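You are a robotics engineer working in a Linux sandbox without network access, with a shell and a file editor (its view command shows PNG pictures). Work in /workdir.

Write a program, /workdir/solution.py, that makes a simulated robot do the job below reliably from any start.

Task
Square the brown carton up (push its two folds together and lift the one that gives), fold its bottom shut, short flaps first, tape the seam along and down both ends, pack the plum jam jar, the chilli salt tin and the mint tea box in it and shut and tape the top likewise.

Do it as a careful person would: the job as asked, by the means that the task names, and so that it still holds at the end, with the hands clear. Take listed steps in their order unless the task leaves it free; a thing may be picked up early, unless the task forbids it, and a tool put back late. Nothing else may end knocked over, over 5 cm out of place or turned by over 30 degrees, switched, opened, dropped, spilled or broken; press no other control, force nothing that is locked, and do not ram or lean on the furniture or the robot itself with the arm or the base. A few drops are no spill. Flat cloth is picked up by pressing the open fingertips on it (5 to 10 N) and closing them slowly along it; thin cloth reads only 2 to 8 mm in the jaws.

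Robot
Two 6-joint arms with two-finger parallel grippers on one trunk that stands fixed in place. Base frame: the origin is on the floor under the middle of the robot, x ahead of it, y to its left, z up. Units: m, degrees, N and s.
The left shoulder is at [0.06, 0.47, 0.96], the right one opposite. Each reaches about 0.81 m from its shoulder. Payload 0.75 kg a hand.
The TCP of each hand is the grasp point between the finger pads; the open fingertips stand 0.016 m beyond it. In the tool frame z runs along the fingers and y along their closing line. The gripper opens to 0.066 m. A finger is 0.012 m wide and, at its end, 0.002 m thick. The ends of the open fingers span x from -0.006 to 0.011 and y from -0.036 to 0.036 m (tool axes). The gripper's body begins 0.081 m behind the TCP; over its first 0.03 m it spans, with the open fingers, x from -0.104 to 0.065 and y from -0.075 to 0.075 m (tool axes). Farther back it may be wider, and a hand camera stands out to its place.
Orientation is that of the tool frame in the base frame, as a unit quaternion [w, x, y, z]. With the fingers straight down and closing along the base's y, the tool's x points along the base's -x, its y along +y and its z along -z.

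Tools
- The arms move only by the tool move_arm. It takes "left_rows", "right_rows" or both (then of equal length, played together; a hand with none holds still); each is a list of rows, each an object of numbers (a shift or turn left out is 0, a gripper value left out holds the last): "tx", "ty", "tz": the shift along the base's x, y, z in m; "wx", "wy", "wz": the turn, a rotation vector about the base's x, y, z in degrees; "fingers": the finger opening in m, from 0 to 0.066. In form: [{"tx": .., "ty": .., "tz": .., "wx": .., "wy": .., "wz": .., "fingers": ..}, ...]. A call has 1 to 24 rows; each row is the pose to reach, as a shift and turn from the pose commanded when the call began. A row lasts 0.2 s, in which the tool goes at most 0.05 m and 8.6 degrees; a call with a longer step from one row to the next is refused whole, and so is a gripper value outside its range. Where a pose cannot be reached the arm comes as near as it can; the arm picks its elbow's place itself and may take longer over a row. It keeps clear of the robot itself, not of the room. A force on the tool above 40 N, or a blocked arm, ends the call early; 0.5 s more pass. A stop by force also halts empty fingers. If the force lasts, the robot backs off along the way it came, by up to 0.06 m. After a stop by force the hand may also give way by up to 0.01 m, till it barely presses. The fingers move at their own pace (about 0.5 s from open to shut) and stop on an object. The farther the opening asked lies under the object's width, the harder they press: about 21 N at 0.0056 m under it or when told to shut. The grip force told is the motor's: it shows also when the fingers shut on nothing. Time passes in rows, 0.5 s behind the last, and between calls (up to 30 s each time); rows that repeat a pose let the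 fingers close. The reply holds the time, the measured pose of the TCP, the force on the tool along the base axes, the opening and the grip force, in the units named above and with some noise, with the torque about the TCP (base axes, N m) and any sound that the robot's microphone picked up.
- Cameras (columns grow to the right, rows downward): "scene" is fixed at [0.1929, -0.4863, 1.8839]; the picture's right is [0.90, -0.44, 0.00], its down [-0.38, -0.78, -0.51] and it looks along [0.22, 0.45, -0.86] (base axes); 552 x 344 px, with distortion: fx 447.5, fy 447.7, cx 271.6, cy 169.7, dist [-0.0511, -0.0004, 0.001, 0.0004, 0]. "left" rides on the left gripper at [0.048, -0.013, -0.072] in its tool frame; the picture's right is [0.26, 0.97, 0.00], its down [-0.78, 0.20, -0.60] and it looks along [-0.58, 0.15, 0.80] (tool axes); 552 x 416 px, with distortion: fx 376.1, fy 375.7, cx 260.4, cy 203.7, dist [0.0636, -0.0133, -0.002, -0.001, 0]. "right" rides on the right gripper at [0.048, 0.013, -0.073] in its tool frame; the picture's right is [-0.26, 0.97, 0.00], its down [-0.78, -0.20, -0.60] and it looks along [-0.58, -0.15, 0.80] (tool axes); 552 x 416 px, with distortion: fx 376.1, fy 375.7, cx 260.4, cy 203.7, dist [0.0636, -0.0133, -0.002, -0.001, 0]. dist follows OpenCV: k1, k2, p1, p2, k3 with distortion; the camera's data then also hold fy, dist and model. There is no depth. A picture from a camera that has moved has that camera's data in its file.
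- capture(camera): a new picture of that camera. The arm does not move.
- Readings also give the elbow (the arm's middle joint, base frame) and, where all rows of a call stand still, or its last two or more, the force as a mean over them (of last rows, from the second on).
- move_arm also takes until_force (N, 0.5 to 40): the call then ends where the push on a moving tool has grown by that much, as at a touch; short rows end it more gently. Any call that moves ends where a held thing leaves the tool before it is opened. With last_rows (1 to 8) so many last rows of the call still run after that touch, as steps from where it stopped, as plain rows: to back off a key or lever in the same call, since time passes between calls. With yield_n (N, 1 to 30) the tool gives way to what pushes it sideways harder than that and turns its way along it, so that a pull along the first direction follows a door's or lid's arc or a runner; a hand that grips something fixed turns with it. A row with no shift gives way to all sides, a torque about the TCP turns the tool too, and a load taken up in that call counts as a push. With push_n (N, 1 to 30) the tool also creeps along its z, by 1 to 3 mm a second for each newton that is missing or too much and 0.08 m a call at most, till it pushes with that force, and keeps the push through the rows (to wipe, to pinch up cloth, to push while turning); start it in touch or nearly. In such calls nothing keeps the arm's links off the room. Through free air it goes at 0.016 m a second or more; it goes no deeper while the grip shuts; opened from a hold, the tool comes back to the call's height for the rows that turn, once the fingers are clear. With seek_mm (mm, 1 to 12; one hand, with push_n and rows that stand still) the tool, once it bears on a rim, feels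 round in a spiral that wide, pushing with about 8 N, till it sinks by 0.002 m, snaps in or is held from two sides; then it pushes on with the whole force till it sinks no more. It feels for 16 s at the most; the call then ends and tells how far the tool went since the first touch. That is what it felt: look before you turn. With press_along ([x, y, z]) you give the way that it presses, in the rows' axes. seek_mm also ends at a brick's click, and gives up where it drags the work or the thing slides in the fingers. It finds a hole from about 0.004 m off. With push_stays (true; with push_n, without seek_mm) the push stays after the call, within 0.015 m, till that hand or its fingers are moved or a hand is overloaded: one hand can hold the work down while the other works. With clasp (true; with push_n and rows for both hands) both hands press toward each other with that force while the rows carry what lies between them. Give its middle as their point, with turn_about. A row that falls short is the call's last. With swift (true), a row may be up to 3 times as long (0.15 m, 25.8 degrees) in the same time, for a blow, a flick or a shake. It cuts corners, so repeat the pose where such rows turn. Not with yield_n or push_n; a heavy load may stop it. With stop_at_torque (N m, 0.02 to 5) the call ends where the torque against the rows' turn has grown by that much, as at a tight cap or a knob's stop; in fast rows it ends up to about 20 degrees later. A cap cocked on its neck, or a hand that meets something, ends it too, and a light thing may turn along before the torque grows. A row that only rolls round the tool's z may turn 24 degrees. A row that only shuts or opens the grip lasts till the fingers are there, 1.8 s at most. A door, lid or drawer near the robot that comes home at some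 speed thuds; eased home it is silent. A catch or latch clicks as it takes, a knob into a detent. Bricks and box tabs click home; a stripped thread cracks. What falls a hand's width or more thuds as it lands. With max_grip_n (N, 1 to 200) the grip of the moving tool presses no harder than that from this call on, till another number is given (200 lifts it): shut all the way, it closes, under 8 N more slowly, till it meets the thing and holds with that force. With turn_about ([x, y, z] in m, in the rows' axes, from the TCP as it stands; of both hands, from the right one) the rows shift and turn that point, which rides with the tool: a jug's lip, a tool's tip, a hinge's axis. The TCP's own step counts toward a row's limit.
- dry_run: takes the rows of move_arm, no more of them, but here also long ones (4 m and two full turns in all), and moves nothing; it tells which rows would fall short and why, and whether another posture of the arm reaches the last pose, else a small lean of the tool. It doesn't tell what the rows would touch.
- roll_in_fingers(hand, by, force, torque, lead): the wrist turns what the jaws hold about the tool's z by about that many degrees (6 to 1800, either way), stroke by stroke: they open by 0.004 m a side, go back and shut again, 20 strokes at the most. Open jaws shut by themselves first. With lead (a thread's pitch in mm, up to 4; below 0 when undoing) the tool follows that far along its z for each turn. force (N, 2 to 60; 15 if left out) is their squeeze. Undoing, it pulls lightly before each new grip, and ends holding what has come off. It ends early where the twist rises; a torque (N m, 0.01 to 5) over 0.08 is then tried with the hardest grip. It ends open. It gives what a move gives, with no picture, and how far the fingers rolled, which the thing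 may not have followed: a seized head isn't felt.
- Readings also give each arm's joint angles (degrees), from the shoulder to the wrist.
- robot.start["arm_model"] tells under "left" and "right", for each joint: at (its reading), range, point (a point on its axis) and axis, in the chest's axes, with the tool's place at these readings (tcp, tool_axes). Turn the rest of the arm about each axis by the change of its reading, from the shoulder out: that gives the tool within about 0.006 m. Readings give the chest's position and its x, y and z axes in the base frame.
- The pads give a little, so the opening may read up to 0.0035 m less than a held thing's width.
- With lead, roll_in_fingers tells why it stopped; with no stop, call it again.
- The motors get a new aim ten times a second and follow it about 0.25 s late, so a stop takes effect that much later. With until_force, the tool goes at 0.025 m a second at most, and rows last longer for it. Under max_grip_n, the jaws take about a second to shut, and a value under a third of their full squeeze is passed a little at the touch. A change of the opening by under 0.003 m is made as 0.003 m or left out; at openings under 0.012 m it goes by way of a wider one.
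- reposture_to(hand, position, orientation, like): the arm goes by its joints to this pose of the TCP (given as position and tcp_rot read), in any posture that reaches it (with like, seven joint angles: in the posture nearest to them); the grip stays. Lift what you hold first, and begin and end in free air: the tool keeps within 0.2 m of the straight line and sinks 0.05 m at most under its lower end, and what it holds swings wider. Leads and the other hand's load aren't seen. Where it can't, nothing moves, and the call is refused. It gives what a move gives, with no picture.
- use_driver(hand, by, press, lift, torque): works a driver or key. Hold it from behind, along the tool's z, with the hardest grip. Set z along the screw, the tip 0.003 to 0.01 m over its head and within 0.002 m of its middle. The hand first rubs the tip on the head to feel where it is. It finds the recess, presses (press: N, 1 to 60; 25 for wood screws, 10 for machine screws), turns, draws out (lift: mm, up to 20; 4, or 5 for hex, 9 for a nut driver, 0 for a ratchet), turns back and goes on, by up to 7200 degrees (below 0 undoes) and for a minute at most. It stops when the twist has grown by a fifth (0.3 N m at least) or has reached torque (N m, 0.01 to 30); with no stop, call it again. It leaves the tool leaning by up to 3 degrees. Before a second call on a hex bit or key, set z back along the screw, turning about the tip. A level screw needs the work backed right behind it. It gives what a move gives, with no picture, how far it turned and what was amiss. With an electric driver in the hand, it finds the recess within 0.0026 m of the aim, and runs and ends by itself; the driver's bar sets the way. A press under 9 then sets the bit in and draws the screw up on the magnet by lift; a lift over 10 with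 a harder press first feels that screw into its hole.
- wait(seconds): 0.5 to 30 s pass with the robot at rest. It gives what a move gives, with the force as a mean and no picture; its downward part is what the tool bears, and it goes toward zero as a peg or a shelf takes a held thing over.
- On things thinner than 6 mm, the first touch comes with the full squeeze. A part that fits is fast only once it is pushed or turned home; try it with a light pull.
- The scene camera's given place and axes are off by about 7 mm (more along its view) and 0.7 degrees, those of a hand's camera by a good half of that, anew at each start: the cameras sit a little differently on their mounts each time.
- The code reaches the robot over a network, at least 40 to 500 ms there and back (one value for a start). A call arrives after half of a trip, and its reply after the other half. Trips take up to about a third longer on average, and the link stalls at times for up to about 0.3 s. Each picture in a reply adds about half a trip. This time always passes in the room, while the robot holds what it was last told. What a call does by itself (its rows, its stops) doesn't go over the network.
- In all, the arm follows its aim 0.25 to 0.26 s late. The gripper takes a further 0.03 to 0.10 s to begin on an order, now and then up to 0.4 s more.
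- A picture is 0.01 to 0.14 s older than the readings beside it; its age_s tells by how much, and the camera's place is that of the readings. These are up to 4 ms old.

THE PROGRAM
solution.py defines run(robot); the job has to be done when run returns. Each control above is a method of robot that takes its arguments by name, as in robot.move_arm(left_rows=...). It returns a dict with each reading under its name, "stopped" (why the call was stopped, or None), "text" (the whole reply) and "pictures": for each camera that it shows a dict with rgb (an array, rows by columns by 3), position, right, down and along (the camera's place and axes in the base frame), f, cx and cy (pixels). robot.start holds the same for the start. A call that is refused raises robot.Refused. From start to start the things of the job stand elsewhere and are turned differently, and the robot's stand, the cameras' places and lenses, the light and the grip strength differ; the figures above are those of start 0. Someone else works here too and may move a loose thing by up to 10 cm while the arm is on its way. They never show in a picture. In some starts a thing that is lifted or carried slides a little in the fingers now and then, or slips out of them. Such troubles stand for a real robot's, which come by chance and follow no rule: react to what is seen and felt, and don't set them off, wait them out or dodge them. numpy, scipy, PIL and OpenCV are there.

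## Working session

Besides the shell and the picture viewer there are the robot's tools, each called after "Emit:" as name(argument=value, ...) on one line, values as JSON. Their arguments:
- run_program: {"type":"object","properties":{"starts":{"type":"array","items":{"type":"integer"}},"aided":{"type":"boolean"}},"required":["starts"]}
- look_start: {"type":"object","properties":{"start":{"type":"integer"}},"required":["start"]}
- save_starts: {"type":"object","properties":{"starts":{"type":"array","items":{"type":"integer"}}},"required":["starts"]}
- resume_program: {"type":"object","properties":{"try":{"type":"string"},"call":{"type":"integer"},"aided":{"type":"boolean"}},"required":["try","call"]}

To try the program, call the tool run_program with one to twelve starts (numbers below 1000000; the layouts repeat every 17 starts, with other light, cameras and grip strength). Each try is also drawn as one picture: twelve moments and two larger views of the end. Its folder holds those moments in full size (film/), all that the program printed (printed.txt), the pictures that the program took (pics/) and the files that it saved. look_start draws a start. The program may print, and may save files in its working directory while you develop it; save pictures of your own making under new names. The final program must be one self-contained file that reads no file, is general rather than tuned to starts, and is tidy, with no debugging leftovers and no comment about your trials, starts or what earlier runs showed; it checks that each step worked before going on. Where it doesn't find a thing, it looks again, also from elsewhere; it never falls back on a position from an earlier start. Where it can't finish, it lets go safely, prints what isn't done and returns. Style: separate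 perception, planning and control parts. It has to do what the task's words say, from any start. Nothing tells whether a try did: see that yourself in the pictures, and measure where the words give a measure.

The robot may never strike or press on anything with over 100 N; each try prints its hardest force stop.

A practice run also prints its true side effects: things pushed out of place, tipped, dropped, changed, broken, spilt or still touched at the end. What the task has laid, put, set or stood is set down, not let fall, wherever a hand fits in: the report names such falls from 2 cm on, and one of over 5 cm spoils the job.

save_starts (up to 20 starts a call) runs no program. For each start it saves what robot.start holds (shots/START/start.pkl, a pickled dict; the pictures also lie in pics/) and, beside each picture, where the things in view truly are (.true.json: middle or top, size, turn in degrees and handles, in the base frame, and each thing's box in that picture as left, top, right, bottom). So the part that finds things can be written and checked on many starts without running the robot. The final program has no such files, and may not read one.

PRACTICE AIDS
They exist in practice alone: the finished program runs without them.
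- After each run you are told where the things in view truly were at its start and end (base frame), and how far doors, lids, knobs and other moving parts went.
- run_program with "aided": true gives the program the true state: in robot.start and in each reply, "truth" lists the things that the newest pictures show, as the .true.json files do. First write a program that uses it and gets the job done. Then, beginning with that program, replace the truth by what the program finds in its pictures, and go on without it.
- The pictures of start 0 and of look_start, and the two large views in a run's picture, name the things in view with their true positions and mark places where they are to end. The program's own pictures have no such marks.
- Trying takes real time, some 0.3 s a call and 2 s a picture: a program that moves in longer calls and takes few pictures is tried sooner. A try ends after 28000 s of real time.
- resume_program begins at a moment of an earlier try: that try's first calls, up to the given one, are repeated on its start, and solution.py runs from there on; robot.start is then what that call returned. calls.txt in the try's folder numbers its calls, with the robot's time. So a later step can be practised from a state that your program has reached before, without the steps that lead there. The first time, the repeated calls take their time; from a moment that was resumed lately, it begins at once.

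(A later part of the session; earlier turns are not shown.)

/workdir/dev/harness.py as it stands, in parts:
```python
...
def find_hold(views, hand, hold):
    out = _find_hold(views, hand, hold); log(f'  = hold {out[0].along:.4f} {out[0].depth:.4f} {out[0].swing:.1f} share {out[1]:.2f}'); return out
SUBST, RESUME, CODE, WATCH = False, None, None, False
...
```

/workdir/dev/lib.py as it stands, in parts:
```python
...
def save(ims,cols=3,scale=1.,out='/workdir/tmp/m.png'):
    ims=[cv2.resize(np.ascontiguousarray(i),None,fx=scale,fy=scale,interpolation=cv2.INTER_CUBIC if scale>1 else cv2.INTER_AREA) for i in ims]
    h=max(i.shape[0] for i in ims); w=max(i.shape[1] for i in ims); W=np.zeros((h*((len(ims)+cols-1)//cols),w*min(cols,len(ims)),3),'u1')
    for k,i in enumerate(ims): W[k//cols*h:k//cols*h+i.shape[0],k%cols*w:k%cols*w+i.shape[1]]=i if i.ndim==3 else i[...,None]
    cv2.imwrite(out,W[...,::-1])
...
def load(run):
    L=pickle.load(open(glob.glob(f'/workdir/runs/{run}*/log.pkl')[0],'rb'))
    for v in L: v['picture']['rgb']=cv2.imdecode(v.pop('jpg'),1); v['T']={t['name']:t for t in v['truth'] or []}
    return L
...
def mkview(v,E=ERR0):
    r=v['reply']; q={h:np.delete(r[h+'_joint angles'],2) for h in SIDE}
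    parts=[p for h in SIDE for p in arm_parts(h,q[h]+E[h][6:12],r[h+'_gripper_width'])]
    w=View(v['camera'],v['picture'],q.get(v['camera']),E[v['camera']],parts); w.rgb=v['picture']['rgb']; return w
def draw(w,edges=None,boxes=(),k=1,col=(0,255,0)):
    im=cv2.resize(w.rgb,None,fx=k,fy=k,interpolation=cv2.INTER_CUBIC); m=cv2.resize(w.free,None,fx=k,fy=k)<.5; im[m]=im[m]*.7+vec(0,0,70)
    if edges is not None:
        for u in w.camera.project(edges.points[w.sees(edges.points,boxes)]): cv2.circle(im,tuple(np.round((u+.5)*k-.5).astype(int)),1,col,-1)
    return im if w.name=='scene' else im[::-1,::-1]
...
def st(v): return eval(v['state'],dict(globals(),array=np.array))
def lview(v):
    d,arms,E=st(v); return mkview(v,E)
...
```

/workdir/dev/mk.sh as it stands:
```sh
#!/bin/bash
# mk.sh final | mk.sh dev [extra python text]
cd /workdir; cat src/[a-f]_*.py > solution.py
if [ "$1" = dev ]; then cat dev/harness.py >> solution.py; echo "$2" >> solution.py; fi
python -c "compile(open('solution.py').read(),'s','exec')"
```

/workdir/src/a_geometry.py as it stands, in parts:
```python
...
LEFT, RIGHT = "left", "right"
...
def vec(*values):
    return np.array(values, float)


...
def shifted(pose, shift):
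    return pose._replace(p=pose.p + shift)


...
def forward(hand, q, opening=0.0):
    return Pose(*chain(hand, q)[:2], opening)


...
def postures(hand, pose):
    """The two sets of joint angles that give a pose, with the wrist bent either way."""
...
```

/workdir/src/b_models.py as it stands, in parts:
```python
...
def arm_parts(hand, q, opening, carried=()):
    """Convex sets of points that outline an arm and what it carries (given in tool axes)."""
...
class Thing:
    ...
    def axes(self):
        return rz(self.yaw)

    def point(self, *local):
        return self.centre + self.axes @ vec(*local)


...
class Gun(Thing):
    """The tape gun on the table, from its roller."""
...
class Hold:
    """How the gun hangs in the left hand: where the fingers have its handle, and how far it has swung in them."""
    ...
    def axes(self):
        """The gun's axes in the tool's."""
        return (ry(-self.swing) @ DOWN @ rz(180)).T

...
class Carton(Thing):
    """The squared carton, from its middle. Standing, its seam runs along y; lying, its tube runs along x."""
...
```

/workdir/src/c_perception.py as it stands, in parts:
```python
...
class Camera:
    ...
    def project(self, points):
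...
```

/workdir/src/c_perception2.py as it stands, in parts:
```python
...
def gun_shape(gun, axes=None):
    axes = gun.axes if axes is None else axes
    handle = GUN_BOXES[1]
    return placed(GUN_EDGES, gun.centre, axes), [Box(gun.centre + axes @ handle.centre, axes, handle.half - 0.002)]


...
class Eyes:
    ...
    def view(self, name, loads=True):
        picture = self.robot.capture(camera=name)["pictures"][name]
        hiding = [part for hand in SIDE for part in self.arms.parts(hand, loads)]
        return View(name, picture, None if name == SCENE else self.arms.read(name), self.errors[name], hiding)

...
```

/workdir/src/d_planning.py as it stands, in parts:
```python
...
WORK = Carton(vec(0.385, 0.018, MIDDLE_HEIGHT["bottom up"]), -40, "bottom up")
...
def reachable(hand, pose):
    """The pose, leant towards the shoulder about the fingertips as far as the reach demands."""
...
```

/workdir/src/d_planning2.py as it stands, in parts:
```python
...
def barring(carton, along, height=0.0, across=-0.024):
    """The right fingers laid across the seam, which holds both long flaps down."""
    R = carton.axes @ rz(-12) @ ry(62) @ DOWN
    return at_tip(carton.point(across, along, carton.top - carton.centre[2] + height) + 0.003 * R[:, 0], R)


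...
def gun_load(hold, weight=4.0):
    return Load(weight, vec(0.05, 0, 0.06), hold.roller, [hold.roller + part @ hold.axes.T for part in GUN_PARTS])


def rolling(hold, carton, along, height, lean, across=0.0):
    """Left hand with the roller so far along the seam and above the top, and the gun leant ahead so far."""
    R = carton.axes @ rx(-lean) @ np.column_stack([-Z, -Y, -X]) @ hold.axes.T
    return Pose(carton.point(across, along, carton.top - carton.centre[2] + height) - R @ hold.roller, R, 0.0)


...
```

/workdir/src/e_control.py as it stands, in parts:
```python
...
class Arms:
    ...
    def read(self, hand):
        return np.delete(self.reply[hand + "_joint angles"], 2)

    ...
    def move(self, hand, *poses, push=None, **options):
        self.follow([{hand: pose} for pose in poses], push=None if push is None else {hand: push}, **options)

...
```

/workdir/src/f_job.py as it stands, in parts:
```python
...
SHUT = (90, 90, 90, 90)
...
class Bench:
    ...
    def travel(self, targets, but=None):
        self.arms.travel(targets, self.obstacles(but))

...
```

View /workdir/tmp/m.png

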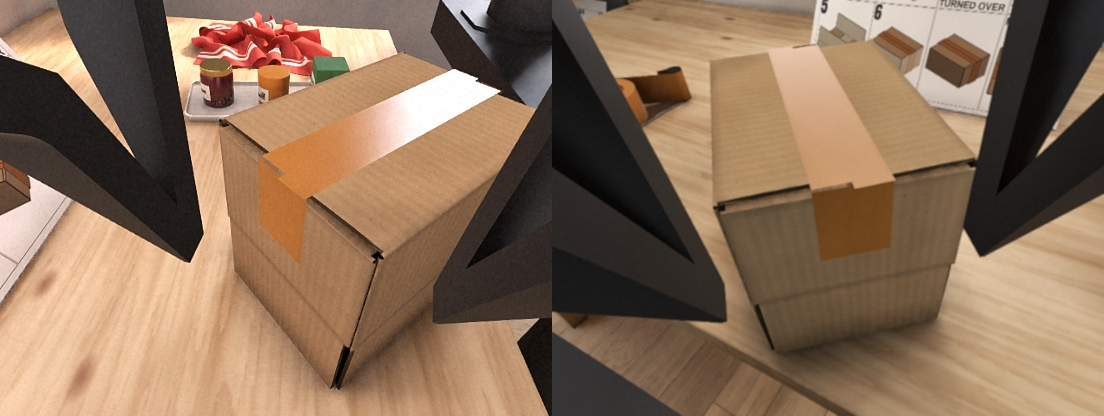

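```bash
cd /workdir; for n in 0 4 9; do echo == $n; awk '/shut_bottom pic/{p=1} /put_gun pic/{if(p)exit} p' runs/063_start$n/dev.txt | grep -v "fold_short\|take_gun" | cut -c1-190 | sed 's/ tilt [0-9]*//; s/tape_//; s/lack//g; s/^ *//' ; done
```

```text
== 0
> 115 t=202 close_bottom/shut_bottom pic 48
116 approach:1483 travel n12 L [-2 -2 -1] F[-1 1 1] w0 R [-2 -1 1] F[2 -0 2] w0  | [388 22 864] -39.7 bottom up sh -0.4 [-0 0 0 0]
= carton pics 48.. shares [0.8] cpu 0.8 found [383 22 864] -39.9 bottom up sh -0.2 [0 -0 -0 -0] true [388 22 864] -39.7 bottom up sh -0.4 [-0 0 0 0] 
= carton pics 51.. shares [0.76] cpu 0.9 found [380 21 864] -40.0 bottom up sh 2.1 [100 101 -0 -2] true [386 22 864] -39.7 bottom up sh 2.6 [100 101 0 0] 
128 approach:1483 travel n18 L [2 0 2] F[1 -0 1] w0 R [-2 1 5] F[5 3 1] w0  | [386 22 864] -39.7 bottom up sh 2.6 [100 101 0 0]
= carton pics 54.. shares [0.69] cpu 0.9 found [381 21 864] -39.6 bottom up sh 2.5 [104 98 -0 -1] true [386 22 864] -39.7 bottom up sh 2.6 [100 101 0 0] 
132 shut_bottom:1718 follow n2 L [1 -1 3] F[0 1 2] w0 R [-1 2 -0] F[-2 -1 -0] w0  | [386 22 864] -39.7 bottom up sh 2.6 [100 101 0 0]
133 shut_bottom:1719 settle n1 L [1 1 1] F[-1 2 -1] w0 R [1 0 0] F[-7 -5 -2] w0  | [386 22 864] -39.7 bottom up sh 2.6 [100 101 0 0]
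134 shut_bottom:1719 settle n1 L [-1 -1 -3] F[-0 -0 -1] w0  | [386 22 864] -39.7 bottom up sh 2.6 [100 101 0 0]
135 shut_bottom:1719 settle n1 L [-1 -0 2] F[1 0 2] w0  | [386 22 864] -39.7 bottom up sh 2.6 [100 101 0 0]
136 shut_bottom:1722 follow n12 L [5 4 1] F[-6 5 3] w0 R [-16 8 -7] F[5 -3 6] w0  | [387 19 864] -50.5 bottom up sh 2.6 [96 95 52 44]
137 shut_bottom:1724 follow n6 L [5 5 -1] F[-3 -2 12] w0 R [-10 6 5] F[2 1 5] w0  | [381 25 864] -51.1 bottom up sh 2.6 [96 95 90 78]
> 137 t=241 close_bottom/shut_bottom/lay_bar pic 57
138 lay_bar:1776 move n3 R [-10 7 0] F[6 -5 15] w0  | [381 25 864] -51.1 bottom up sh 2.6 [96 95 90 89]
139 lay_bar:1777 shift n3 L [-2 1 0] F[1 0 -1] w0  | [377 30 863] -51.1 bottom up sh 2.6 [96 95 90 89]
140 lay_bar:1778 shift n3 L [-2 3 0] F[2 -2 0] w0  | [376 30 863] -51.3 bottom up sh 2.6 [96 95 90 89]
141 lay_bar:1779 move n2 R [-5 3 2] F[3 1 19] w0  | [378 29 863] -51.3 bottom up sh 2.6 [96 95 90 89]
= carton pics 57.. shares [0.85] cpu 0.5 found [372 28 864] -51.3 bottom up sh 2.4 [90 90 90 90] true [378 29 863] -51.3 bottom up sh 2.6 [96 95 90 89] 
> 143 t=246 close_bottom/tape pic 59
144 approach:1483 travel n21 L [0 1 2] F[1 1 2] w50  | [378 29 863] -51.3 bottom up sh 2.6 [96 93 90 89]
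145 approach:1483 travel n3 L [0 -0 2] F[1 -0 2] w50  | [378 29 863] -51.3 bottom up sh 2.6 [96 93 90 89]
= tape gun pics 59.. shares [0.84] cpu 0.3 found [642 347 769] -0.4 true [648 350 769] 0.0 
= hold -0.2063 -0.0068 49.6 share 0.46
> 158 t=267 close_bottom/tape/near_end pic 63
159 near_end:1804 travel n21 L [-1 0 1] F[-3 4 -9] w22 roller [181 158] | [378 29 863] -51.3 bottom up sh 2.6 [96 93 90 89]
160 near_end:1804 travel n15 L [-2 -2 -7] F[0 -1 -4] w22 roller [-158 47] | [378 29 863] -51.3 bottom up sh 2.6 [96 93 90 89]
> 160 t=276 close_bottom/tape/near_end/check_gun pic 63
= hold -0.1966 -0.0061 52.3 share 0.17
163 near_end:1807 roll n4 L [-2 1 5] F[2 -6 -3] w22 roller [-133 -54] 
164 near_end:1808 settle n1 L [1 -1 -0] F[1 -3 -5] w22 roller [-135 -50] 
165 near_end:1810 roll n3 L [-4 -3 -1] F[-2 -8 -2] w23 roller [-102 -46] 
! 282.8 ['heard: rip']
166 near_end:1811 roll n7 L [-5 -4 -6] F[-5 3 -6] w23 roller [-101 1] 
! 283.8 ['heard: rip']
167 near_end:1812 roll n2 L [-8 -5 -9] F[-3 5 -6] w23 roller [-101 13] 
168 near_end:1813 roll n4 L [-3 -1 -8] F[-2 6 -7] w22 roller [-117 29] 
169 near_end:1818 roll n3 L [-9 -3 -1] F[2 -7 -2] w22 roller [-86 22] 
! 288.1 ['heard: rip']
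170 near_end:1819 roll n4 L [-2 -4 -6] F[0 -5 5] w22 roller [-81 19] 
> 170 t=288 close_bottom/tape/seam pic 65
171 seam:1825 shift n5 R [0 -1 -2] F[-2 -0 -2] w0 roller [-80 18] 
172 seam:1826 move n6 R [-0 -3 -1] F[4 2 -0] w0 roller [-79 18] 
! 296.6 ['heard: rip, rip']
173 seam:1827 roll n21 L [-3 -3 -7] F[-4 1 7] w22 roller [36 18] 
174 seam:1827 roll n10 L [-3 -4 -6] F[-2 1 6] w22 roller [89 16] 
175 seam:1828 move n4 R [1 -2 -1] F[0 0 1] w0 roller [89 16] 
176 seam:1829 move n5 R [-0 -2 1] F[0 -0 20] w0 roller [89 15] 
! 304.7 ['heard: snap']
177 seam:1830 roll n8 L [-2 -4 -3] F[-4 1 3] w22 roller [113 12] 
> 177 t=305 close_bottom/tape/far_end pic 65
178 far_end:1835 roll n7 L [-5 -10 7] F[-5 2 -6] w22 roller [130 2] 
179 far_end:1836 roll n20 L [-0 -1 -7] F[-7 1 -6] w22 roller [130 -3] 
! 312.6 ['heard: rip']
180 far_end:1843 roll n2 L [5 5 -9] F[11 1 -4] w24 roller [108 10] 
181 far_end:1844 roll n7 L [4 5 -11] F[-1 3 -4] w24 roller [110 -31] 
182 far_end:1848 roll n5 L [3 4 -9] F[8 -1 -5] w24 roller [109 -34] 
! 318.1 ['heard: snap']
183 far_end:1848 roll n5 L [4 4 -8] F[9 1 -4] w24 roller [107 -36] 
184 far_end:1850 roll n3 L [1 3 -4] F[0 -1 -6] w24 roller [143 -44] 
185 far_end:1851 roll n7 L [4 3 -8] F[-7 2 -7] w23 roller [158 49] 
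186 tape:1859 shift n5 R [2 -2 1] F[0 1 -2] w0 roller [159 48] 
187 tape:1860 shift n2 R [1 -3 2] F[-0 0 -2] w0 roller [159 48] 
== 4
> 139 t=230 close_bottom/shut_bottom pic 54
140 approach:1483 travel n11 L [-1 -1 -1] F[0 -1 2] w0 R [-3 1 0] F[0 1 2] w0  | [385 19 864] -39.7 bottom up sh 0.2 [-0 0 0 0]
= carton pics 54.. shares [0.73] cpu 0.8 found [387 21 864] -40.3 bottom up sh 0.3 [-1 -0 -1 -0] true [385 19 864] -39.7 bottom up sh 0.2 [-0 0 0 0] 
= carton pics 57.. shares [0.64] cpu 1.0 found [384 19 864] -39.8 bottom up sh 2.6 [100 103 -1 -1] true [382 17 864] -39.7 bottom up sh 2.6 [99 100 -0 -0] 
152 approach:1483 travel n19 L [2 2 2] F[0 -1 2] w0 R [-0 1 -1] F[-7 -3 -2] w0  | [382 17 864] -39.7 bottom up sh 2.6 [99 100 -0 -0]
= carton pics 60.. shares [0.76] cpu 0.9 found [384 19 864] -39.5 bottom up sh 2.2 [105 98 -1 0] true [382 17 864] -39.7 bottom up sh 2.6 [99 100 -0 -0] 
156 shut_bottom:1718 follow n2 L [1 1 2] F[1 -1 2] w0 R [-1 2 -1] F[0 0 1] w0  | [382 17 864] -39.7 bottom up sh 2.6 [99 100 -0 -0]
157 shut_bottom:1719 settle n1 L [1 0 -2] F[3 -2 1] w0 R [-1 0 2] F[-4 -3 -1] w0  | [382 17 864] -39.7 bottom up sh 2.6 [99 100 -0 -0]
158 shut_bottom:1719 settle n1 L [-0 -1 2] F[-3 1 -0] w0 R [1 -0 1] F[8 4 0] w0  | [382 17 864] -39.7 bottom up sh 2.6 [99 100 -0 -0]
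159 shut_bottom:1719 settle n1 L [-0 -1 -1] F[0 0 -1] w0 R [1 -0 -3] F[1 1 -0] w0  | [382 17 864] -39.7 bottom up sh 2.6 [99 100 -0 -0]
160 shut_bottom:1722 follow n12 L [2 0 -3] F[-7 8 4] w0 R [-17 11 -6] F[5 -3 4] w0  | [398 3 864] -54.0 bottom up sh 2.6 [94 93 34 52]
161 shut_bottom:1724 follow n6 L [2 0 -1] F[-2 -1 12] w0 R [-15 10 2] F[5 0 3] w0  | [388 15 863] -53.9 bottom up sh 2.6 [94 93 90 75]
> 161 t=265 close_bottom/shut_bottom/lay_bar pic 63
162 lay_bar:1776 move n3 R [5 -2 2] F[-0 -1 11] w0  | [389 15 863] -53.9 bottom up sh 2.6 [94 93 90 87]
163 lay_bar:1777 shift n3 L [0 0 -0] F[0 -1 -2] w0  | [388 16 863] -54.2 bottom up sh 2.6 [94 93 90 87]
164 lay_bar:1778 shift n3 L [-1 1 -2] F[1 -3 -0] w0  | [388 16 863] -54.2 bottom up sh 2.6 [94 93 90 87]
165 lay_bar:1779 move n2 R [5 -2 3] F[1 1 18] w0  | [389 14 863] -54.2 bottom up sh 2.6 [94 93 90 86]
= carton pics 63.. shares [0.79] cpu 0.5 found [390 17 864] -54.5 bottom up sh 2.0 [90 90 90 90] true [389 14 863] -54.2 bottom up sh 2.6 [94 93 90 86] 
> 167 t=270 close_bottom/tape pic 65
168 approach:1483 travel n21 L [-0 0 -2] F[3 -2 -1] w50  | [389 14 863] -53.9 bottom up sh 2.6 [94 93 90 86]
169 approach:1483 travel n3 L [-0 0 -2] F[2 -2 -1] w50  | [389 14 863] -53.9 bottom up sh 2.6 [94 93 90 86]
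= tape gun pics 65.. shares [0.68] cpu 0.3 found [560 417 769] 7.9 true [557 420 769] 9.0 
= hold -0.2036 -0.0054 48.7 share 0.51
> 182 t=288 close_bottom/tape/near_end pic 69
183 near_end:1804 travel n21 L [-1 1 1] F[-2 3 -8] w22 roller [158 147] | [391 14 864] -54.0 bottom up sh 2.6 [94 93 90 86]
184 near_end:1804 travel n14 L [2 1 -6] F[2 -2 -3] w22 roller [-162 46] | [391 14 864] -54.0 bottom up sh 2.6 [94 93 90 86]
> 184 t=297 close_bottom/tape/near_end/check_gun pic 69
= hold -0.2027 -0.0078 46.0 share 0.26
187 near_end:1807 roll n4 L [-2 2 3] F[2 -6 -4] w22 roller [-132 -53] | [391 14 864] -54.0 bottom up sh 2.6 [94 93 90 86]
188 near_end:1808 settle n1 L [0 1 1] F[-0 -4 -4] w22 roller [-136 -51] | [391 14 864] -54.0 bottom up sh 2.6 [94 93 90 86]
189 near_end:1808 settle n1 L [-0 -1 -1] F[2 -6 -3] w22 roller [-134 -49] | [391 14 864] -54.0 bottom up sh 2.6 [94 93 90 86]
190 near_end:1808 settle n1 L [0 -1 -0] F[-2 2 -6] w22 roller [-134 -50] | [391 14 864] -54.0 bottom up sh 2.6 [94 93 90 86]
! 302.4 ['heard: rip']
191 near_end:1810 roll n3 L [1 -0 -2] F[-3 -7 -3] w22 roller [-109 -46] | [391 14 864] -54.0 bottom up sh 2.6 [94 93 90 86]
! 304.4 ['heard: rip']
192 near_end:1811 roll n7 L [-2 -3 -8] F[-5 2 -5] w22 roller [-104 2] | [391 14 864] -54.0 bottom up sh 2.6 [94 93 90 86]
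! 305.4 ['heard: rip']
193 near_end:1812 roll n2 L [-9 -5 -11] F[-3 4 -5] w22 roller [-99 15] | [391 13 864] -54.0 bottom up sh 2.5 [94 93 90 86]
194 near_end:1813 roll n4 L [-4 -2 -8] F[-2 6 -7] w22 roller [-115 29] | [391 13 864] -54.0 bottom up sh 2.5 [94 93 90 86]
195 near_end:1818 roll n3 L [-10 -5 -2] F[1 -6 -2] w22 roller [-84 22] | [391 13 864] -54.0 bottom up sh 2.5 [94 93 90 86]
! 309.6 ['heard: rip']
196 near_end:1819 roll n4 L [-4 -4 0] F[1 -6 5] w22 roller [-79 12] | [391 13 864] -54.0 bottom up sh 2.5 [94 93 90 90]
> 196 t=310 close_bottom/tape/seam pic 71
197 seam:1825 shift n5 R [5 -3 -1] F[1 1 -2] w0 roller [-78 13] | [392 12 864] -54.0 bottom up sh 2.5 [94 93 90 90]
198 seam:1826 move n7 R [1 -3 -3] F[4 3 0] w0 roller [-78 13] | [392 12 864] -54.0 bottom up sh 2.5 [94 93 90 90]
! 318.0 ['heard: rip, rip, rip']
199 seam:1827 roll n21 L [-4 -6 -1] F[-3 2 3] w22 roller [41 12] | [394 10 864] -54.0 bottom up sh 2.5 [94 93 90 90]
! 320.8 ['heard: rip, rip']
200 seam:1827 roll n11 L [-3 -7 -2] F[-5 1 4] w22 roller [92 11] | [394 10 864] -54.0 bottom up sh 2.5 [94 93 90 90]
201 seam:1828 move n4 R [1 -2 -2] F[-2 -1 2] w0 roller [91 12] | [394 10 864] -54.0 bottom up sh 2.5 [94 93 90 90]
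202 seam:1829 move n5 R [1 1 2] F[1 1 17] w0 roller [91 11] | [394 10 864] -54.0 bottom up sh 2.5 [94 93 90 90]
! 326.0 ['heard: rip']
203 seam:1830 roll n8 L [-9 -13 13] F[-5 2 -6] w22 roller [128 -5] | [394 10 864] -54.0 bottom up sh 2.6 [94 93 90 90]
> 203 t=326 close_bottom/tape/far_end pic 71
204 far_end:1835 roll n7 L [-5 -10 6] F[-7 2 -8] w22 roller [132 2] | [394 10 864] -54.0 bottom up sh 2.6 [94 93 90 90]
205 far_end:1836 roll n21 L [-0 -3 -7] F[-2 1 -3] w22 roller [134 -5] | [394 10 864] -54.0 bottom up sh 2.6 [94 93 90 90]
! 333.8 ['heard: snap']
206 far_end:1843 roll n2 L [16 20 -11] F[4 -0 -4] w22 roller [88 13] | [393 10 864] -54.0 bottom up sh 2.6 [94 93 90 90]
207 far_end:1844 roll n7 L [15 19 -38] F[2 -1 6] w22 roller [88 3] | [393 10 864] -54.0 bottom up sh 2.6 [94 93 90 90]
! 338.3 ['heard: rip']
208 far_end:1850 roll n9 L [11 13 -40] F[4 -2 10] w24 roller [122 -4] | [391 12 864] -54.0 bottom up sh 2.6 [94 93 90 90]
209 far_end:1851 roll n7 L [2 2 -4] F[5 -1 -4] w22 roller [162 44] | [391 12 864] -54.0 bottom up sh 2.6 [94 93 90 90]
210 tape:1859 shift n5 R [3 -1 1] F[-0 -0 -2] w0 roller [162 46] | [396 5 864] -54.0 bottom up sh 2.6 [94 93 90 90]
211 tape:1860 shift n2 R [2 -2 -2] F[-0 0 -2] w0 roller [162 47] | [396 5 864] -54.0 bottom up sh 2.6 [94 93 90 90]
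== 9
> 115 t=239 close_bottom/shut_bottom pic 48
116 approach:1483 travel n11 L [-1 -0 -0] F[0 0 1] w0 R [-0 1 1] F[-0 0 1] w0  | [387 20 864] -38.9 bottom up sh 0.3 [0 0 0 0]
= carton pics 48.. shares [0.71] cpu 0.8 found [383 21 864] -39.6 bottom up sh 0.2 [0 -0 0 -0] true [387 20 864] -38.9 bottom up sh 0.3 [0 0 0 0] 
= carton pics 51.. shares [0.77] cpu 1.0 found [379 18 864] -39.4 bottom up sh 2.1 [100 101 -1 -0] true [384 18 864] -38.7 bottom up sh 2.6 [100 101 0 -0] 
128 approach:1483 travel n18 L [1 1 1] F[0 -0 1] w0 R [-1 1 10] F[4 4 2] w0  | [384 18 864] -38.7 bottom up sh 2.6 [100 101 0 -0]
= carton pics 54.. shares [0.72] cpu 0.9 found [380 18 864] -38.9 bottom up sh 2.4 [97 98 -0 -0] true [384 18 864] -38.7 bottom up sh 2.6 [100 101 0 -0] 
132 shut_bottom:1718 follow n2 L [-0 0 1] F[1 -1 2] w0 R [-1 2 -1] F[-6 -5 -2] w0  | [384 18 864] -38.7 bottom up sh 2.6 [100 101 0 -0]
133 shut_bottom:1719 settle n1 R [1 -1 2] F[-6 -4 -2] w0  | [384 18 864] -38.7 bottom up sh 2.6 [100 101 0 -0]
134 shut_bottom:1719 settle n1 L [-1 -0 -1] F[1 -2 -1] w0 R [2 -2 3] F[3 2 0] w0  | [384 18 864] -38.7 bottom up sh 2.6 [100 101 0 -0]
135 shut_bottom:1719 settle n1 L [-1 -1 3] F[-2 2 -1] w0 R [0 -0 3] F[7 4 1] w0  | [384 18 864] -38.7 bottom up sh 2.6 [100 101 0 -0]
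136 shut_bottom:1722 follow n12 L [8 3 -1] F[-6 5 4] w0 R [-17 11 -9] F[5 -3 4] w0  | [388 15 864] -47.3 bottom up sh 2.6 [96 95 49 39]
137 shut_bottom:1724 follow n6 L [9 3 -0] F[-4 2 12] w0 R [-26 18 1] F[7 -2 4] w0  | [380 23 864] -47.7 bottom up sh 2.6 [96 95 90 69]
> 137 t=285 close_bottom/shut_bottom/lay_bar pic 57
138 lay_bar:1776 move n3 R [-3 7 0] F[3 -6 16] w0  | [380 23 864] -47.7 bottom up sh 2.6 [96 95 90 89]
139 lay_bar:1777 shift n3 L [2 -0 -0] F[0 0 -2] w0  | [377 26 863] -47.7 bottom up sh 2.6 [96 95 90 89]
140 lay_bar:1778 shift n3 L [1 1 -1] F[2 -2 -0] w0  | [377 27 863] -47.5 bottom up sh 2.6 [96 95 90 89]
141 lay_bar:1779 move n2 R [-1 4 1] F[0 -1 19] w0  | [378 26 863] -47.5 bottom up sh 2.6 [96 95 90 89]
= carton pics 57.. shares [0.68] cpu 0.6 found [371 27 864] -47.8 bottom up sh 2.2 [90 90 90 90] true [378 26 863] -47.5 bottom up sh 2.6 [96 95 90 89] 
> 143 t=291 close_bottom/tape pic 59
144 approach:1483 travel n21 L [-0 2 1] F[1 -1 1] w51  | [378 26 863] -47.5 bottom up sh 2.6 [96 95 90 89]
145 approach:1483 travel n2 L [0 1 2] F[-1 0 0] w51  | [378 26 863] -47.5 bottom up sh 2.6 [96 95 90 89]
= tape gun pics 59.. shares [0.88] cpu 0.3 found [593 298 769] -0.3 true [598 300 769] 0.0 
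= hold -0.2059 -0.0028 53.0 share 0.84
> 157 t=315 close_bottom/tape/near_end pic 63
158 near_end:1804 travel n21 L [-2 0 1] F[-2 4 -8] w22 roller [150 159] | [378 26 863] -47.5 bottom up sh 2.6 [96 95 90 89]
159 near_end:1804 travel n15 L [-1 -1 -2] F[-1 4 -5] w22 roller [-161 41] | [378 26 863] -47.5 bottom up sh 2.6 [96 95 90 89]
> 159 t=326 close_bottom/tape/near_end/check_gun pic 63
= hold -0.2059 -0.0024 53.1 share 0.03
162 near_end:1807 roll n4 L [-1 2 4] F[2 -7 -3] w22 roller [-133 -54] 
163 near_end:1808 settle n1 L [-1 -2 4] F[-0 -4 -5] w22 roller [-131 -54] 
164 near_end:1808 settle n1 L [1 1 -1] F[0 -1 -6] w22 roller [-138 -49] 
165 near_end:1808 settle n1 L [-0 0 -2] F[-1 2 -6] w22 roller [-135 -48] 
! 334.1 ['heard: rip']
166 near_end:1810 roll n3 L [-4 -2 -3] F[-1 -9 -3] w23 roller [-104 -45] 
! 336.7 ['heard: rip']
167 near_end:1811 roll n7 L [-10 -7 -12] F[-2 -3 -2] w23 roller [-95 6] 
168 near_end:1812 roll n2 L [-15 -9 -10] F[-2 6 -8] w22 roller [-92 14] 
169 near_end:1813 roll n4 L [-6 -4 -10] F[-2 7 -8] w22 roller [-113 31] 
170 near_end:1818 roll n3 L [-10 -5 -3] F[3 -8 -1] w22 roller [-85 23] 
! 343.1 ['heard: rip']
171 near_end:1819 roll n4 L [-3 -5 1] F[2 -6 3] w22 roller [-79 12] 
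> 171 t=343 close_bottom/tape/seam pic 65
172 seam:1825 shift n5 R [1 0 -4] F[-1 -1 -2] w0 roller [-77 10] 
173 seam:1826 move n6 R [-1 0 -0] F[3 2 -1] w0 roller [-77 11] 
! 352.3 ['heard: snap']
174 seam:1827 roll n21 L [-5 -8 0] F[2 -2 2] w22 roller [43 11] 
175 seam:1827 roll n11 L [-4 -7 -1] F[-4 1 2] w22 roller [93 10] 
176 seam:1828 move n4 R [-0 0 -2] F[0 -0 1] w0 roller [93 10] 
177 seam:1829 move n5 R [-1 2 0] F[1 1 18] w0 roller [93 10] 
178 seam:1830 roll n8 L [-7 -12 12] F[-4 2 -6] w22 roller [128 -5] 
> 178 t=362 close_bottom/tape/far_end pic 65
179 far_end:1835 roll n7 L [-5 -10 5] F[-7 1 -6] w22 roller [132 2] 
180 far_end:1836 roll n21 L [-0 -2 -7] F[-8 1 -6] w22 roller [131 -2] 
181 far_end:1841 settle n1 L [1 0 -3] F[1 0 -3] w22 roller [125 -2] 
182 far_end:1841 settle n1 L [1 1 1] F[-7 1 -5] w22 roller [123 -5] 
183 far_end:1841 settle n1 L [-1 1 -1] F[4 -1 -5] w22 roller [128 -7] 
184 far_end:1843 roll n2 L [2 3 -3] F[11 2 -4] w23 roller [115 -1] 
185 far_end:1844 roll n7 L [3 5 -5] F[2 2 -3] w23 roller [113 -40] 
186 far_end:1848 roll n5 L [1 5 -3] F[9 -0 -4] w23 roller [112 -42] 
187 far_end:1848 roll n5 L [1 5 -3] F[8 1 -4] w23 roller [110 -42] 
188 far_end:1848 roll n5 L [-0 3 -4] F[8 0 -3] w23 roller [113 -43] 
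189 far_end:1848 roll n5 L [-1 1 -5] F[8 0 -2] w23 roller [114 -43] 
190 far_end:1848 roll n5 L [-3 -0 -8] F[8 0 1] w23 roller [116 -40] 
191 far_end:1850 roll n10 L [1 2 -2] F[-6 2 -6] w23 roller [150 -48] 
192 far_end:1851 roll n7 L [0 1 -2] F[-7 2 -7] w23 roller [165 42] 
TROUBLE far_end the tape is not cut
Traceback (most recent call last):
File "solution.py", line 2135, in run
elif CODE: CODE(Job(r))
~~~~^^^^^^^^
File "solution.py", line 2146, in CODE
for n, step in j.steps()[:4]: step()
~~~~^^
File "solution.py", line 2079, in g
try: return f(s, *a, **k)
~^^^^^^^^^^^^
File "solution.py", line 1871, in close_bottom
self.tape(GUN_REST)
~~~~~~~~~^^^^^^^^^^
File "solution.py", line 2079, in g
try: return f(s, *a, **k)
~^^^^^^^^^^^^
File "solution.py", line 1858, in tape
self.far_end()
~~~~~~~~~~~~~~~~~^^
File "solution.py", line 2079, in g
try: return f(s, *a, **k)
~^^^^^^^^^^^^
File "solution.py", line 1852, in far_end
require(cut or "snap" in arms.heard, "the tape is not cut")
~~~~~~~^^^^^^^^^^^^^^^^^^^^^^^^^^^^^^^^^^^^^^^^^^^^^^^^^^^^
File "solution.py", line 1422, in require
raise Trouble(otherwise)
<run_path>.Trouble: the tape is not cut
```

```bash
cd /workdir; cat > tmp/a.py <<'E'
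exec(open('/workdir/dev/lib.py').read())
import re
S=pickle.load(open(glob.glob('runs/068*/states.pkl')[0],'rb')); T={}
for l in open(glob.glob('runs/068*/dev.txt')[0]):
    m=re.match(r'\s+(\d+) .*TRUE \[(\S+) (\S+) (\S+)\] lean (\S+) tilt (\S+) \| \[(\d+) (\S+) (\d+)\] (\S+)',l)
    if m: T[int(m[1])]=[float(x) for x in m.groups()[1:]]
for c,w,t,r in S:
    if w!='.' or c not in T: continue
    d,arms,E=eval(t,dict(globals(),array=np.array)); a=arms[LEFT]; h=d['hold']; tc=Carton(vec(*T[c][5:8])/1000,T[c][8])
    q=np.delete(r['left_joint angles'],2)+a.offsets; P=forward(LEFT,q); G=forward(LEFT,a.goal)
    f=lambda P:tc.axes.T@(P.p+a.base+P.R@h.roller-tc.centre-.0505*Z)*1000
    print(c,'goal',f(G).round(),'read',f(P).round(),'true',T[c][:3],'true-read',(T[c][:3]-f(P)).round(),'dq',(q-a.goal).round(1),'q',q.round())
ims=[]
for n in (0,4,9):
    L=load(f'063_start{n}')
    for v in L:
        if v['where'].endswith('take_gun/check_gun') and v['camera']=='left' and 'close' in v['where']:
            d,arms,E=st(v); w=mkview(v,E); a=arms[LEFT]; P=shifted(forward(LEFT,np.delete(v['reply']['left_joint angles'],2)+a.offsets),a.base)
            h,s=find_hold([w],P,Hold()); print(n,h,s)
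            e,b=gun_shape(Gun(P.p+P.R@h.roller,0),P.R@h.axes); ims.append(draw(w,e,b))
save(ims,3)
E
python tmp/a.py
```

```text
158 goal [ 17. 141. 158.] read [ 20. 145. 160.] true [-25.0, 162.0, 163.0] true-read [-45.  17.   3.] dq [ 0.1  0.1  0.2 -0.9 -0.3 -0.5] q [ 61.   7.  62. -18.  71. -36.]
159 goal [   3. -167.   40.] read [   7. -166.   48.] true [3.0, -163.0, 49.0] true-read [-4.  3.  1.] dq [ 0.  -1.1  1.  -0.6 -1.   0.2] q [ 80.  32.  32. -19.  80.  28.]
162 goal [  -0. -139.  -49.] read [   3. -137.  -53.] true [-1.0, -136.0, -51.0] true-read [-4.  1.  2.] dq [ 0.   0.5  0.  -0.6 -0.5 -0.1] q [ 77.  27.  59. -20.  62.  33.]
163 goal [  -0. -139.  -49.] read [  -0. -139.  -50.] true [-4.0, -138.0, -48.0] true-read [-4.  1.  2.] dq [ 0.  -0.1  0.4 -0.1 -0.3  0.1] q [ 77.  26.  60. -19.  62.  33.]
164 goal [  -0. -139.  -49.] read [  -2. -141.  -47.] true [-7.0, -140.0, -46.0] true-read [-5.  1.  1.] dq [ 0.  -0.2 -0.2  0.4  0.3 -0. ] q [ 77.  26.  59. -19.  63.  33.]
165 goal [  -0. -139.  -49.] read [   2. -137.  -46.] true [-2.0, -135.0, -44.0] true-read [-4.  2.  2.] dq [ 0.  -0.1 -0.2 -0.4  0.  -0.1] q [ 77.  26.  59. -19.  63.  33.]
166 goal [   0. -125.  -49.] read [   4. -108.  -47.] true [-3.0, -122.0, -48.0] true-read [ -7. -14.  -1.] dq [ 0.3  0.3 -0.3 -2.4  0.7 -2.2] q [ 75.  25.  61. -21.  62.  29.]
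167 goal [   0. -125.   -7.] read [   6. -102.    3.] true [-2.0, -119.0, -0.0] true-read [ -8. -17.  -3.] dq [ 0.2 -0.5  0.1 -2.9  0.5 -2.7] q [ 75.  26.  51. -20.  70.  26.]
168 goal [   0. -125.    3.] read [ 10. -96.  13.] true [5.0, -97.0, 12.0] true-read [-5. -1. -1.] dq [-0.7 -0.3 -0.3 -2.9  0.5 -2.2] q [ 74.  26.  47. -20.  73.  25.]
169 goal [   0. -125.   22.] read [   5. -117.   28.] true [2.0, -118.0, 27.0] true-read [-3. -1. -1.] dq [-0.5 -0.7  0.4 -0.6 -0.5 -0.1] q [ 75.  28.  41. -17.  77.  26.]
170 goal [   0. -108.   20.] read [  5. -90.  21.] true [1.0, -89.0, 21.0] true-read [-4.  1. -0.] dq [-0.7  0.3 -0.4 -1.3  0.5 -1.5] q [ 73.  26.  45. -17.  75.  24.]
171 goal [ -0. -91.  13.] read [ -4. -80.  12.] true [-5.0, -78.0, 11.0] true-read [-1.  2. -1.] dq [-0.3  0.1 -0.  -0.7  1.1 -0.6] q [ 71.  24.  51. -16.  72.  24.]
172 goal [ -5. -92.  12.] read [ -9. -81.  10.] true [-7.0, -78.0, 10.0] true-read [2. 3. 0.] dq [-0.3  0.1  0.1 -0.6  1.  -0.7] q [ 71.  24.  51. -15.  72.  23.]
173 goal [ -6. -92.  12.] read [ -9. -80.  11.] true [-6.0, -76.0, 11.0] true-read [3. 4. 0.] dq [-0.4  0.   0.1 -0.6  1.  -0.7] q [ 71.  23.  51. -15.  72.  23.]
175 goal [  4. -92.  12.] read [ -0. -91.  11.] true [3.0, -88.0, 10.0] true-read [ 3.  3. -1.] dq [ 0.  -0.3  0.5  0.2  0.4 -0.1] q [ 71.  26.  47. -14.  73.  23.]
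177 goal [  4. -99.  12.] read [  1. -94.  10.] true [3.0, -88.0, 10.0] true-read [ 2.  6. -0.] dq [-0.6 -0.3  0.5  0.4  0.2  0.2] q [ 71.  27.  46. -14.  74.  24.]
179 goal [ 6. 16. 11.] read [ 2. 18. 11.] true [2.0, 22.0, 10.0] true-read [ 0.  4. -1.] dq [-0.  -0.3  0.2 -0.1  0.5 -0.3] q [47. 16. 64. 12. 64.  2.]
181 goal [ 7. 86. 12.] read [ 3. 88. 10.] true [1.0, 89.0, 11.0] true-read [-2.  1.  1.] dq [ 0.3  0.2 -0.5 -0.6  0.9 -0.8] q [ 27.  23.  58.  36.  73. -15.]
183 goal [ 7. 86. 12.] read [ 4. 88. 10.] true [1.0, 89.0, 11.0] true-read [-3.  1.  1.] dq [ 0.3  0.3 -0.6 -0.6  0.9 -0.9] q [ 27.  23.  58.  36.  73. -15.]
185 goal [ 7. 86. 12.] read [ 3. 88.  9.] true [1.0, 89.0, 11.0] true-read [-2.  1.  2.] dq [ 0.3  0.4 -0.7 -0.6  1.  -1. ] q [ 27.  23.  58.  36.  73. -15.]
187 goal [ 7. 98. 12.] read [ 5. 98.  9.] true [4.0, 98.0, 10.0] true-read [-1. -0.  1.] dq [ 0.4 -0.1  0.2 -0.6  0.2 -1. ] q [ 22.  27.  55.  44.  77. -18.]
189 goal [  7. 108.  12.] read [  3. 116.   4.] true [3.0, 117.0, 4.0] true-read [-0.  1.  0.] dq [-0.   0.1  0.1 -1.3  0.2 -1.1] q [ 16.  33.  50.  50.  81. -19.]
191 goal [  7. 118.   6.] read [  6. 119.   6.] true [5.0, 122.0, 4.0] true-read [-1.  3. -2.] dq [ 0.  -0.1 -0.  -0.1  0.2 -0.7] q [ 12.  40.  45.  58.  85. -19.]
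193 goal [  7. 122. -12.] read [  8. 119.  -6.] true [7.0, 122.0, -6.0] true-read [-1.  3. -0.] dq [ 0.1 -0.3 -0.1  0.7  0.3 -0.4] q [  8.  48.  42.  67.  89. -19.]
195 goal [  7. 117. -12.] read [  9. 113.  -1.] true [10.0, 120.0, -10.0] true-read [ 1.  7. -9.] dq [-0.3  0.3 -0.4  2.1  0.6  0.4] q [  8.  48.  43.  69.  88. -19.]
197 goal [  7. 117. -12.] read [  8. 106.   4.] true [9.0, 120.0, -12.0] true-read [  1.  14. -16.] dq [ 0.   0.3 -0.3  2.8  0.9  1.3] q [  9.  48.  44.  69.  89. -18.]
199 goal [  6. 117. -12.] read [  7. 104.   7.] true [4.0, 121.0, -11.0] true-read [ -3.  17. -18.] dq [ 0.   0.2 -0.2  3.1  1.   1.3] q [  9.  48.  44.  70.  89. -18.]
201 goal [  6. 117. -30.] read [  7. 102.  -8.] true [3.0, 120.0, -27.0] true-read [ -4.  18. -19.] dq [ 0.  -0.1  0.1  3.3  1.1  1.7] q [  9.  48.  47.  70.  88. -21.]
203 goal [  6. 117. -50.] read [  7. 102. -23.] true [3.0, 120.0, -43.0] true-read [ -4.  18. -20.] dq [ 0.  -0.  -0.7  3.2  1.5  2.6] q [  9.  48.  49.  70.  87. -23.]
205 goal [  6. 117. -52.] read [  7.  99. -41.] true [1.0, 119.0, -58.0] true-read [ -6.  20. -17.] dq [ 0.6  0.5 -0.2  2.2  1.   1.1] q [ 12.  42.  55.  63.  82. -26.]
207 goal [  6. 117. -52.] read [  8.  98. -42.] true [4.0, 121.0, -56.0] true-read [ -4.  23. -14.] dq [0.3 0.4 0.1 2.5 0.9 1.2] q [ 15.  35.  60.  58.  77. -27.]
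209 goal [  7. 117. -52.] read [  9. 100. -42.] true [4.0, 124.0, -54.0] true-read [ -5.  24. -12.] dq [-0.   0.6 -0.4  2.5  1.1  1.5] q [ 18.  30.  63.  52.  72. -26.]
211 goal [  6. 146. -50.] read [  8. 137. -42.] true [5.0, 163.0, -52.0] true-read [ -3.  26. -10.] dq [-0.  -0.  -0.4  1.3  0.6  0.8] q [ 16.  32.  58.  49.  74. -26.]
213 goal [  8. 161.  40.] read [  8. 157.  46.] true [3.0, 184.0, 38.0] true-read [-5. 27. -8.] dq [-0.3 -0.2  0.   1.2  0.2  0.2] q [ 17.  36.  30.  42.  89. -11.]
214 goal [  6. 161.  40.] read [  7. 156.  45.] true [1.0, 184.0, 38.0] true-read [-6. 28. -7.] dq [-0.2 -0.1 -0.1  1.2  0.2  0.2] q [ 17.  36.  30.  42.  89. -11.]
215 goal [  6. 161.  40.] read [  7. 157.  46.] true [3.0, 182.0, 38.0] true-read [-4. 25. -8.] dq [-0.2 -0.1 -0.2  1.2  0.2  0.2] q [ 17.  36.  30.  42.  89. -11.]
0 Hold(along=np.float64(-0.19900103512983744), depth=np.float64(-0.003866613059639857), swing=np.float64(51.48963228660659)) 0.06666666666666667
4 Hold(along=np.float64(-0.199), depth=np.float64(-0.005), swing=np.float64(51.3)) 0.0
9 Hold(along=np.float64(-0.19899884528620257), depth=np.float64(-0.006044940737465955), swing=np.float64(51.1075177627205)) 0.0
```

View /workdir/tmp/m.png

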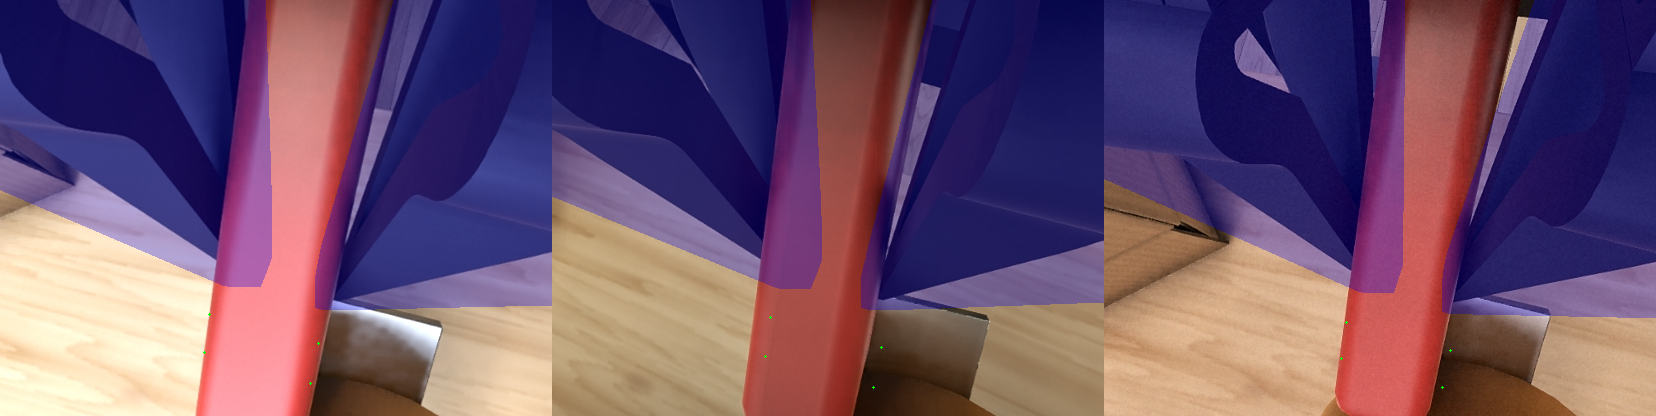

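```bash
cd /workdir; cat > tmp/a.py <<'E'
exec(open('/workdir/dev/lib.py').read())
ims=[]
for n in (0,4,9):
    L=load(f'063_start{n}')
    for v in L:
        if v['where'].endswith('near_end/check_gun') and v['camera']=='scene':
            w=lview(v); d,arms,E=st(v); u=w.camera.project(d['cartons'][0].point(0,-.1,.1)).astype(int)
            ims.append(w.rgb[u[1]-75:u[1]+65,u[0]-70:u[0]+60])
save(ims,3,4)
E
python tmp/a.py
```

```text
(no output)
```

View /workdir/tmp/m.png

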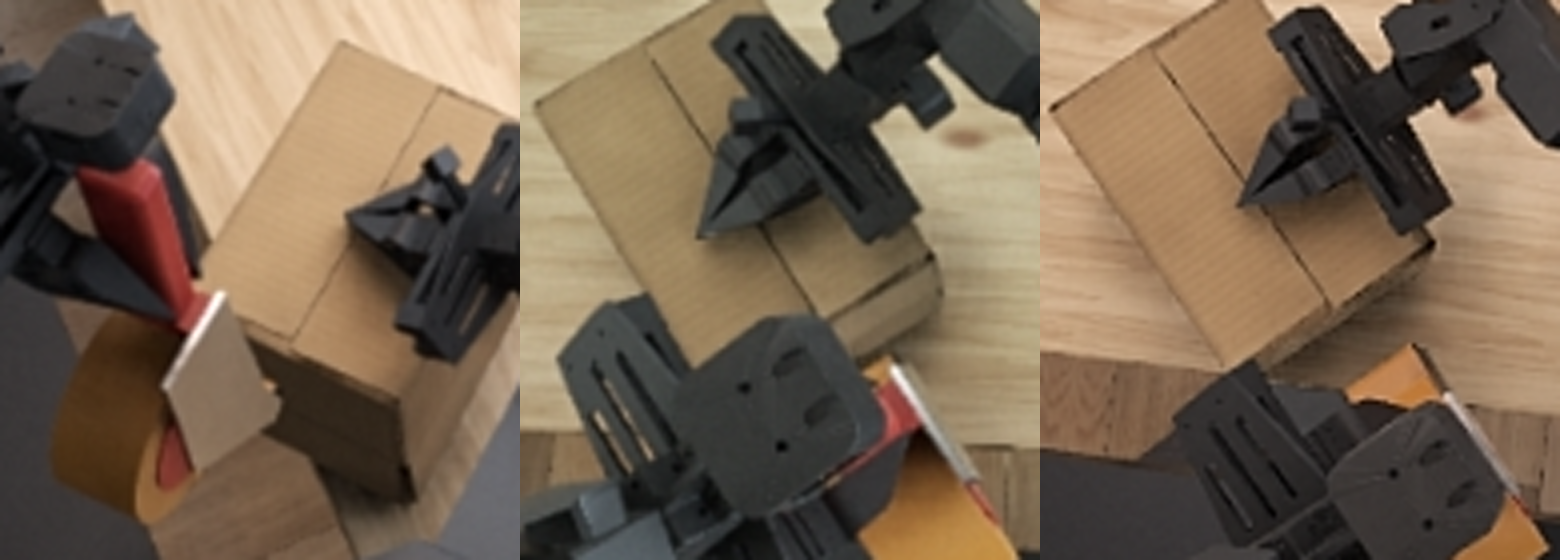

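```bash
cd /workdir; cat > tmp/a.py <<'E'
exec(open('/workdir/dev/lib.py').read())
c=replace(WORK,upper=SHUT); h=Hold(); ld=gun_load(h)
for bar in (-.012,):
  qr=postures(RIGHT,reachable(RIGHT,barring(c,bar)))[0]; P=forward(RIGHT,qr); print(qr, c.axes.T@(P.p+P.R@vec(.048,.013,-.073)-c.point(0,0,.0505)))
  T=cKDTree(np.concatenate(arm_parts(RIGHT,qr,0)))
  for a,z,l,n in ((-.078,.012,0,0),(-.075,.028,0,0),(-.06,.028,0,-.02),(-.05,.028,-15,-.02),(-.06,.028,-15,-.04),(-.05,.028,-25,0),(.05,.028,35,-.02),(.04,.028,45,-.02)):
    try: q=postures(LEFT,reachable(LEFT,rolling(h,c,a,z,l,n)))[0]
    except Trouble as e: print(e); continue
    print(a,z,l,n,q.round(),T.query(np.concatenate(arm_parts(LEFT,q,.022,ld.parts)))[0].min().round(3), np.linalg.norm(forward(LEFT,q).p-rolling(h,c,a,z,l,n).p).round(4))
E
python tmp/a.py
```

```text
[39.74  46.493 63.913 63.988 79.116 72.549] [ 0.032 -0.011  0.087]
-0.078 0.012 0 0 [ 71.  30.  42. -19.  74.  30.] 0.004 0.0
-0.075 0.028 0 0 [ 70.  32.  36. -19.  78.  29.] 0.003 0.0
-0.06 0.028 0 -0.02 [ 70.  23.  50. -19.  73.  30.] 0.006 0.0
-0.05 0.028 -15 -0.02 [ 78.  37.  31. -33.  87.  27.] 0.002 0.0
-0.06 0.028 -15 -0.04 [ 80.  33.  38. -34.  85.  30.] 0.016 0.0
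-0.05 0.028 -25 0 [ 81.  41.  32. -42.  80.  26.] 0.002 0.0024
0.05 0.028 35 -0.02 [ 27.  10.  79.  41.  60. -11.] 0.02 0.0
0.04 0.028 45 -0.02 [ 22.  12.  83.  54.  62. -18.] 0.011 0.0
```

```bash
cd /workdir; cat > tmp/x.py <<'E'
RESUME=('063_start9',157)
def CODE(j):
    global WATCH
    arms=j.arms; carton=j.carton; arms.robot.where.append('tape_'); WATCH=True
    j.travel({LEFT: rolling(j.hold, carton, .06, 0.06, 35, -.02)})
    for a,z,l,n in ((.05,.028,35,-.02),(.05,.028,35,0),(.04,.028,45,-.02),(.06,.028,50,0),(.06,.028,25,-.03)):
        arms.move(LEFT, rolling(j.hold, carton, a,z,l,n), speed=.015); j.eyes.view(RIGHT)
    j.travel({LEFT: rolling(j.hold, carton, -0.09, 0.05, -10, -.04)})
    for a,z,l,n in ((-.06,.028,-15,-.04),(-.07,.028,0,-.03)):
        arms.move(LEFT, rolling(j.hold, carton, a,z,l,n), speed=.015); j.eyes.view(RIGHT)
E
dev/mk.sh dev "$(cat tmp/x.py)"
```

```text
(no output)
```

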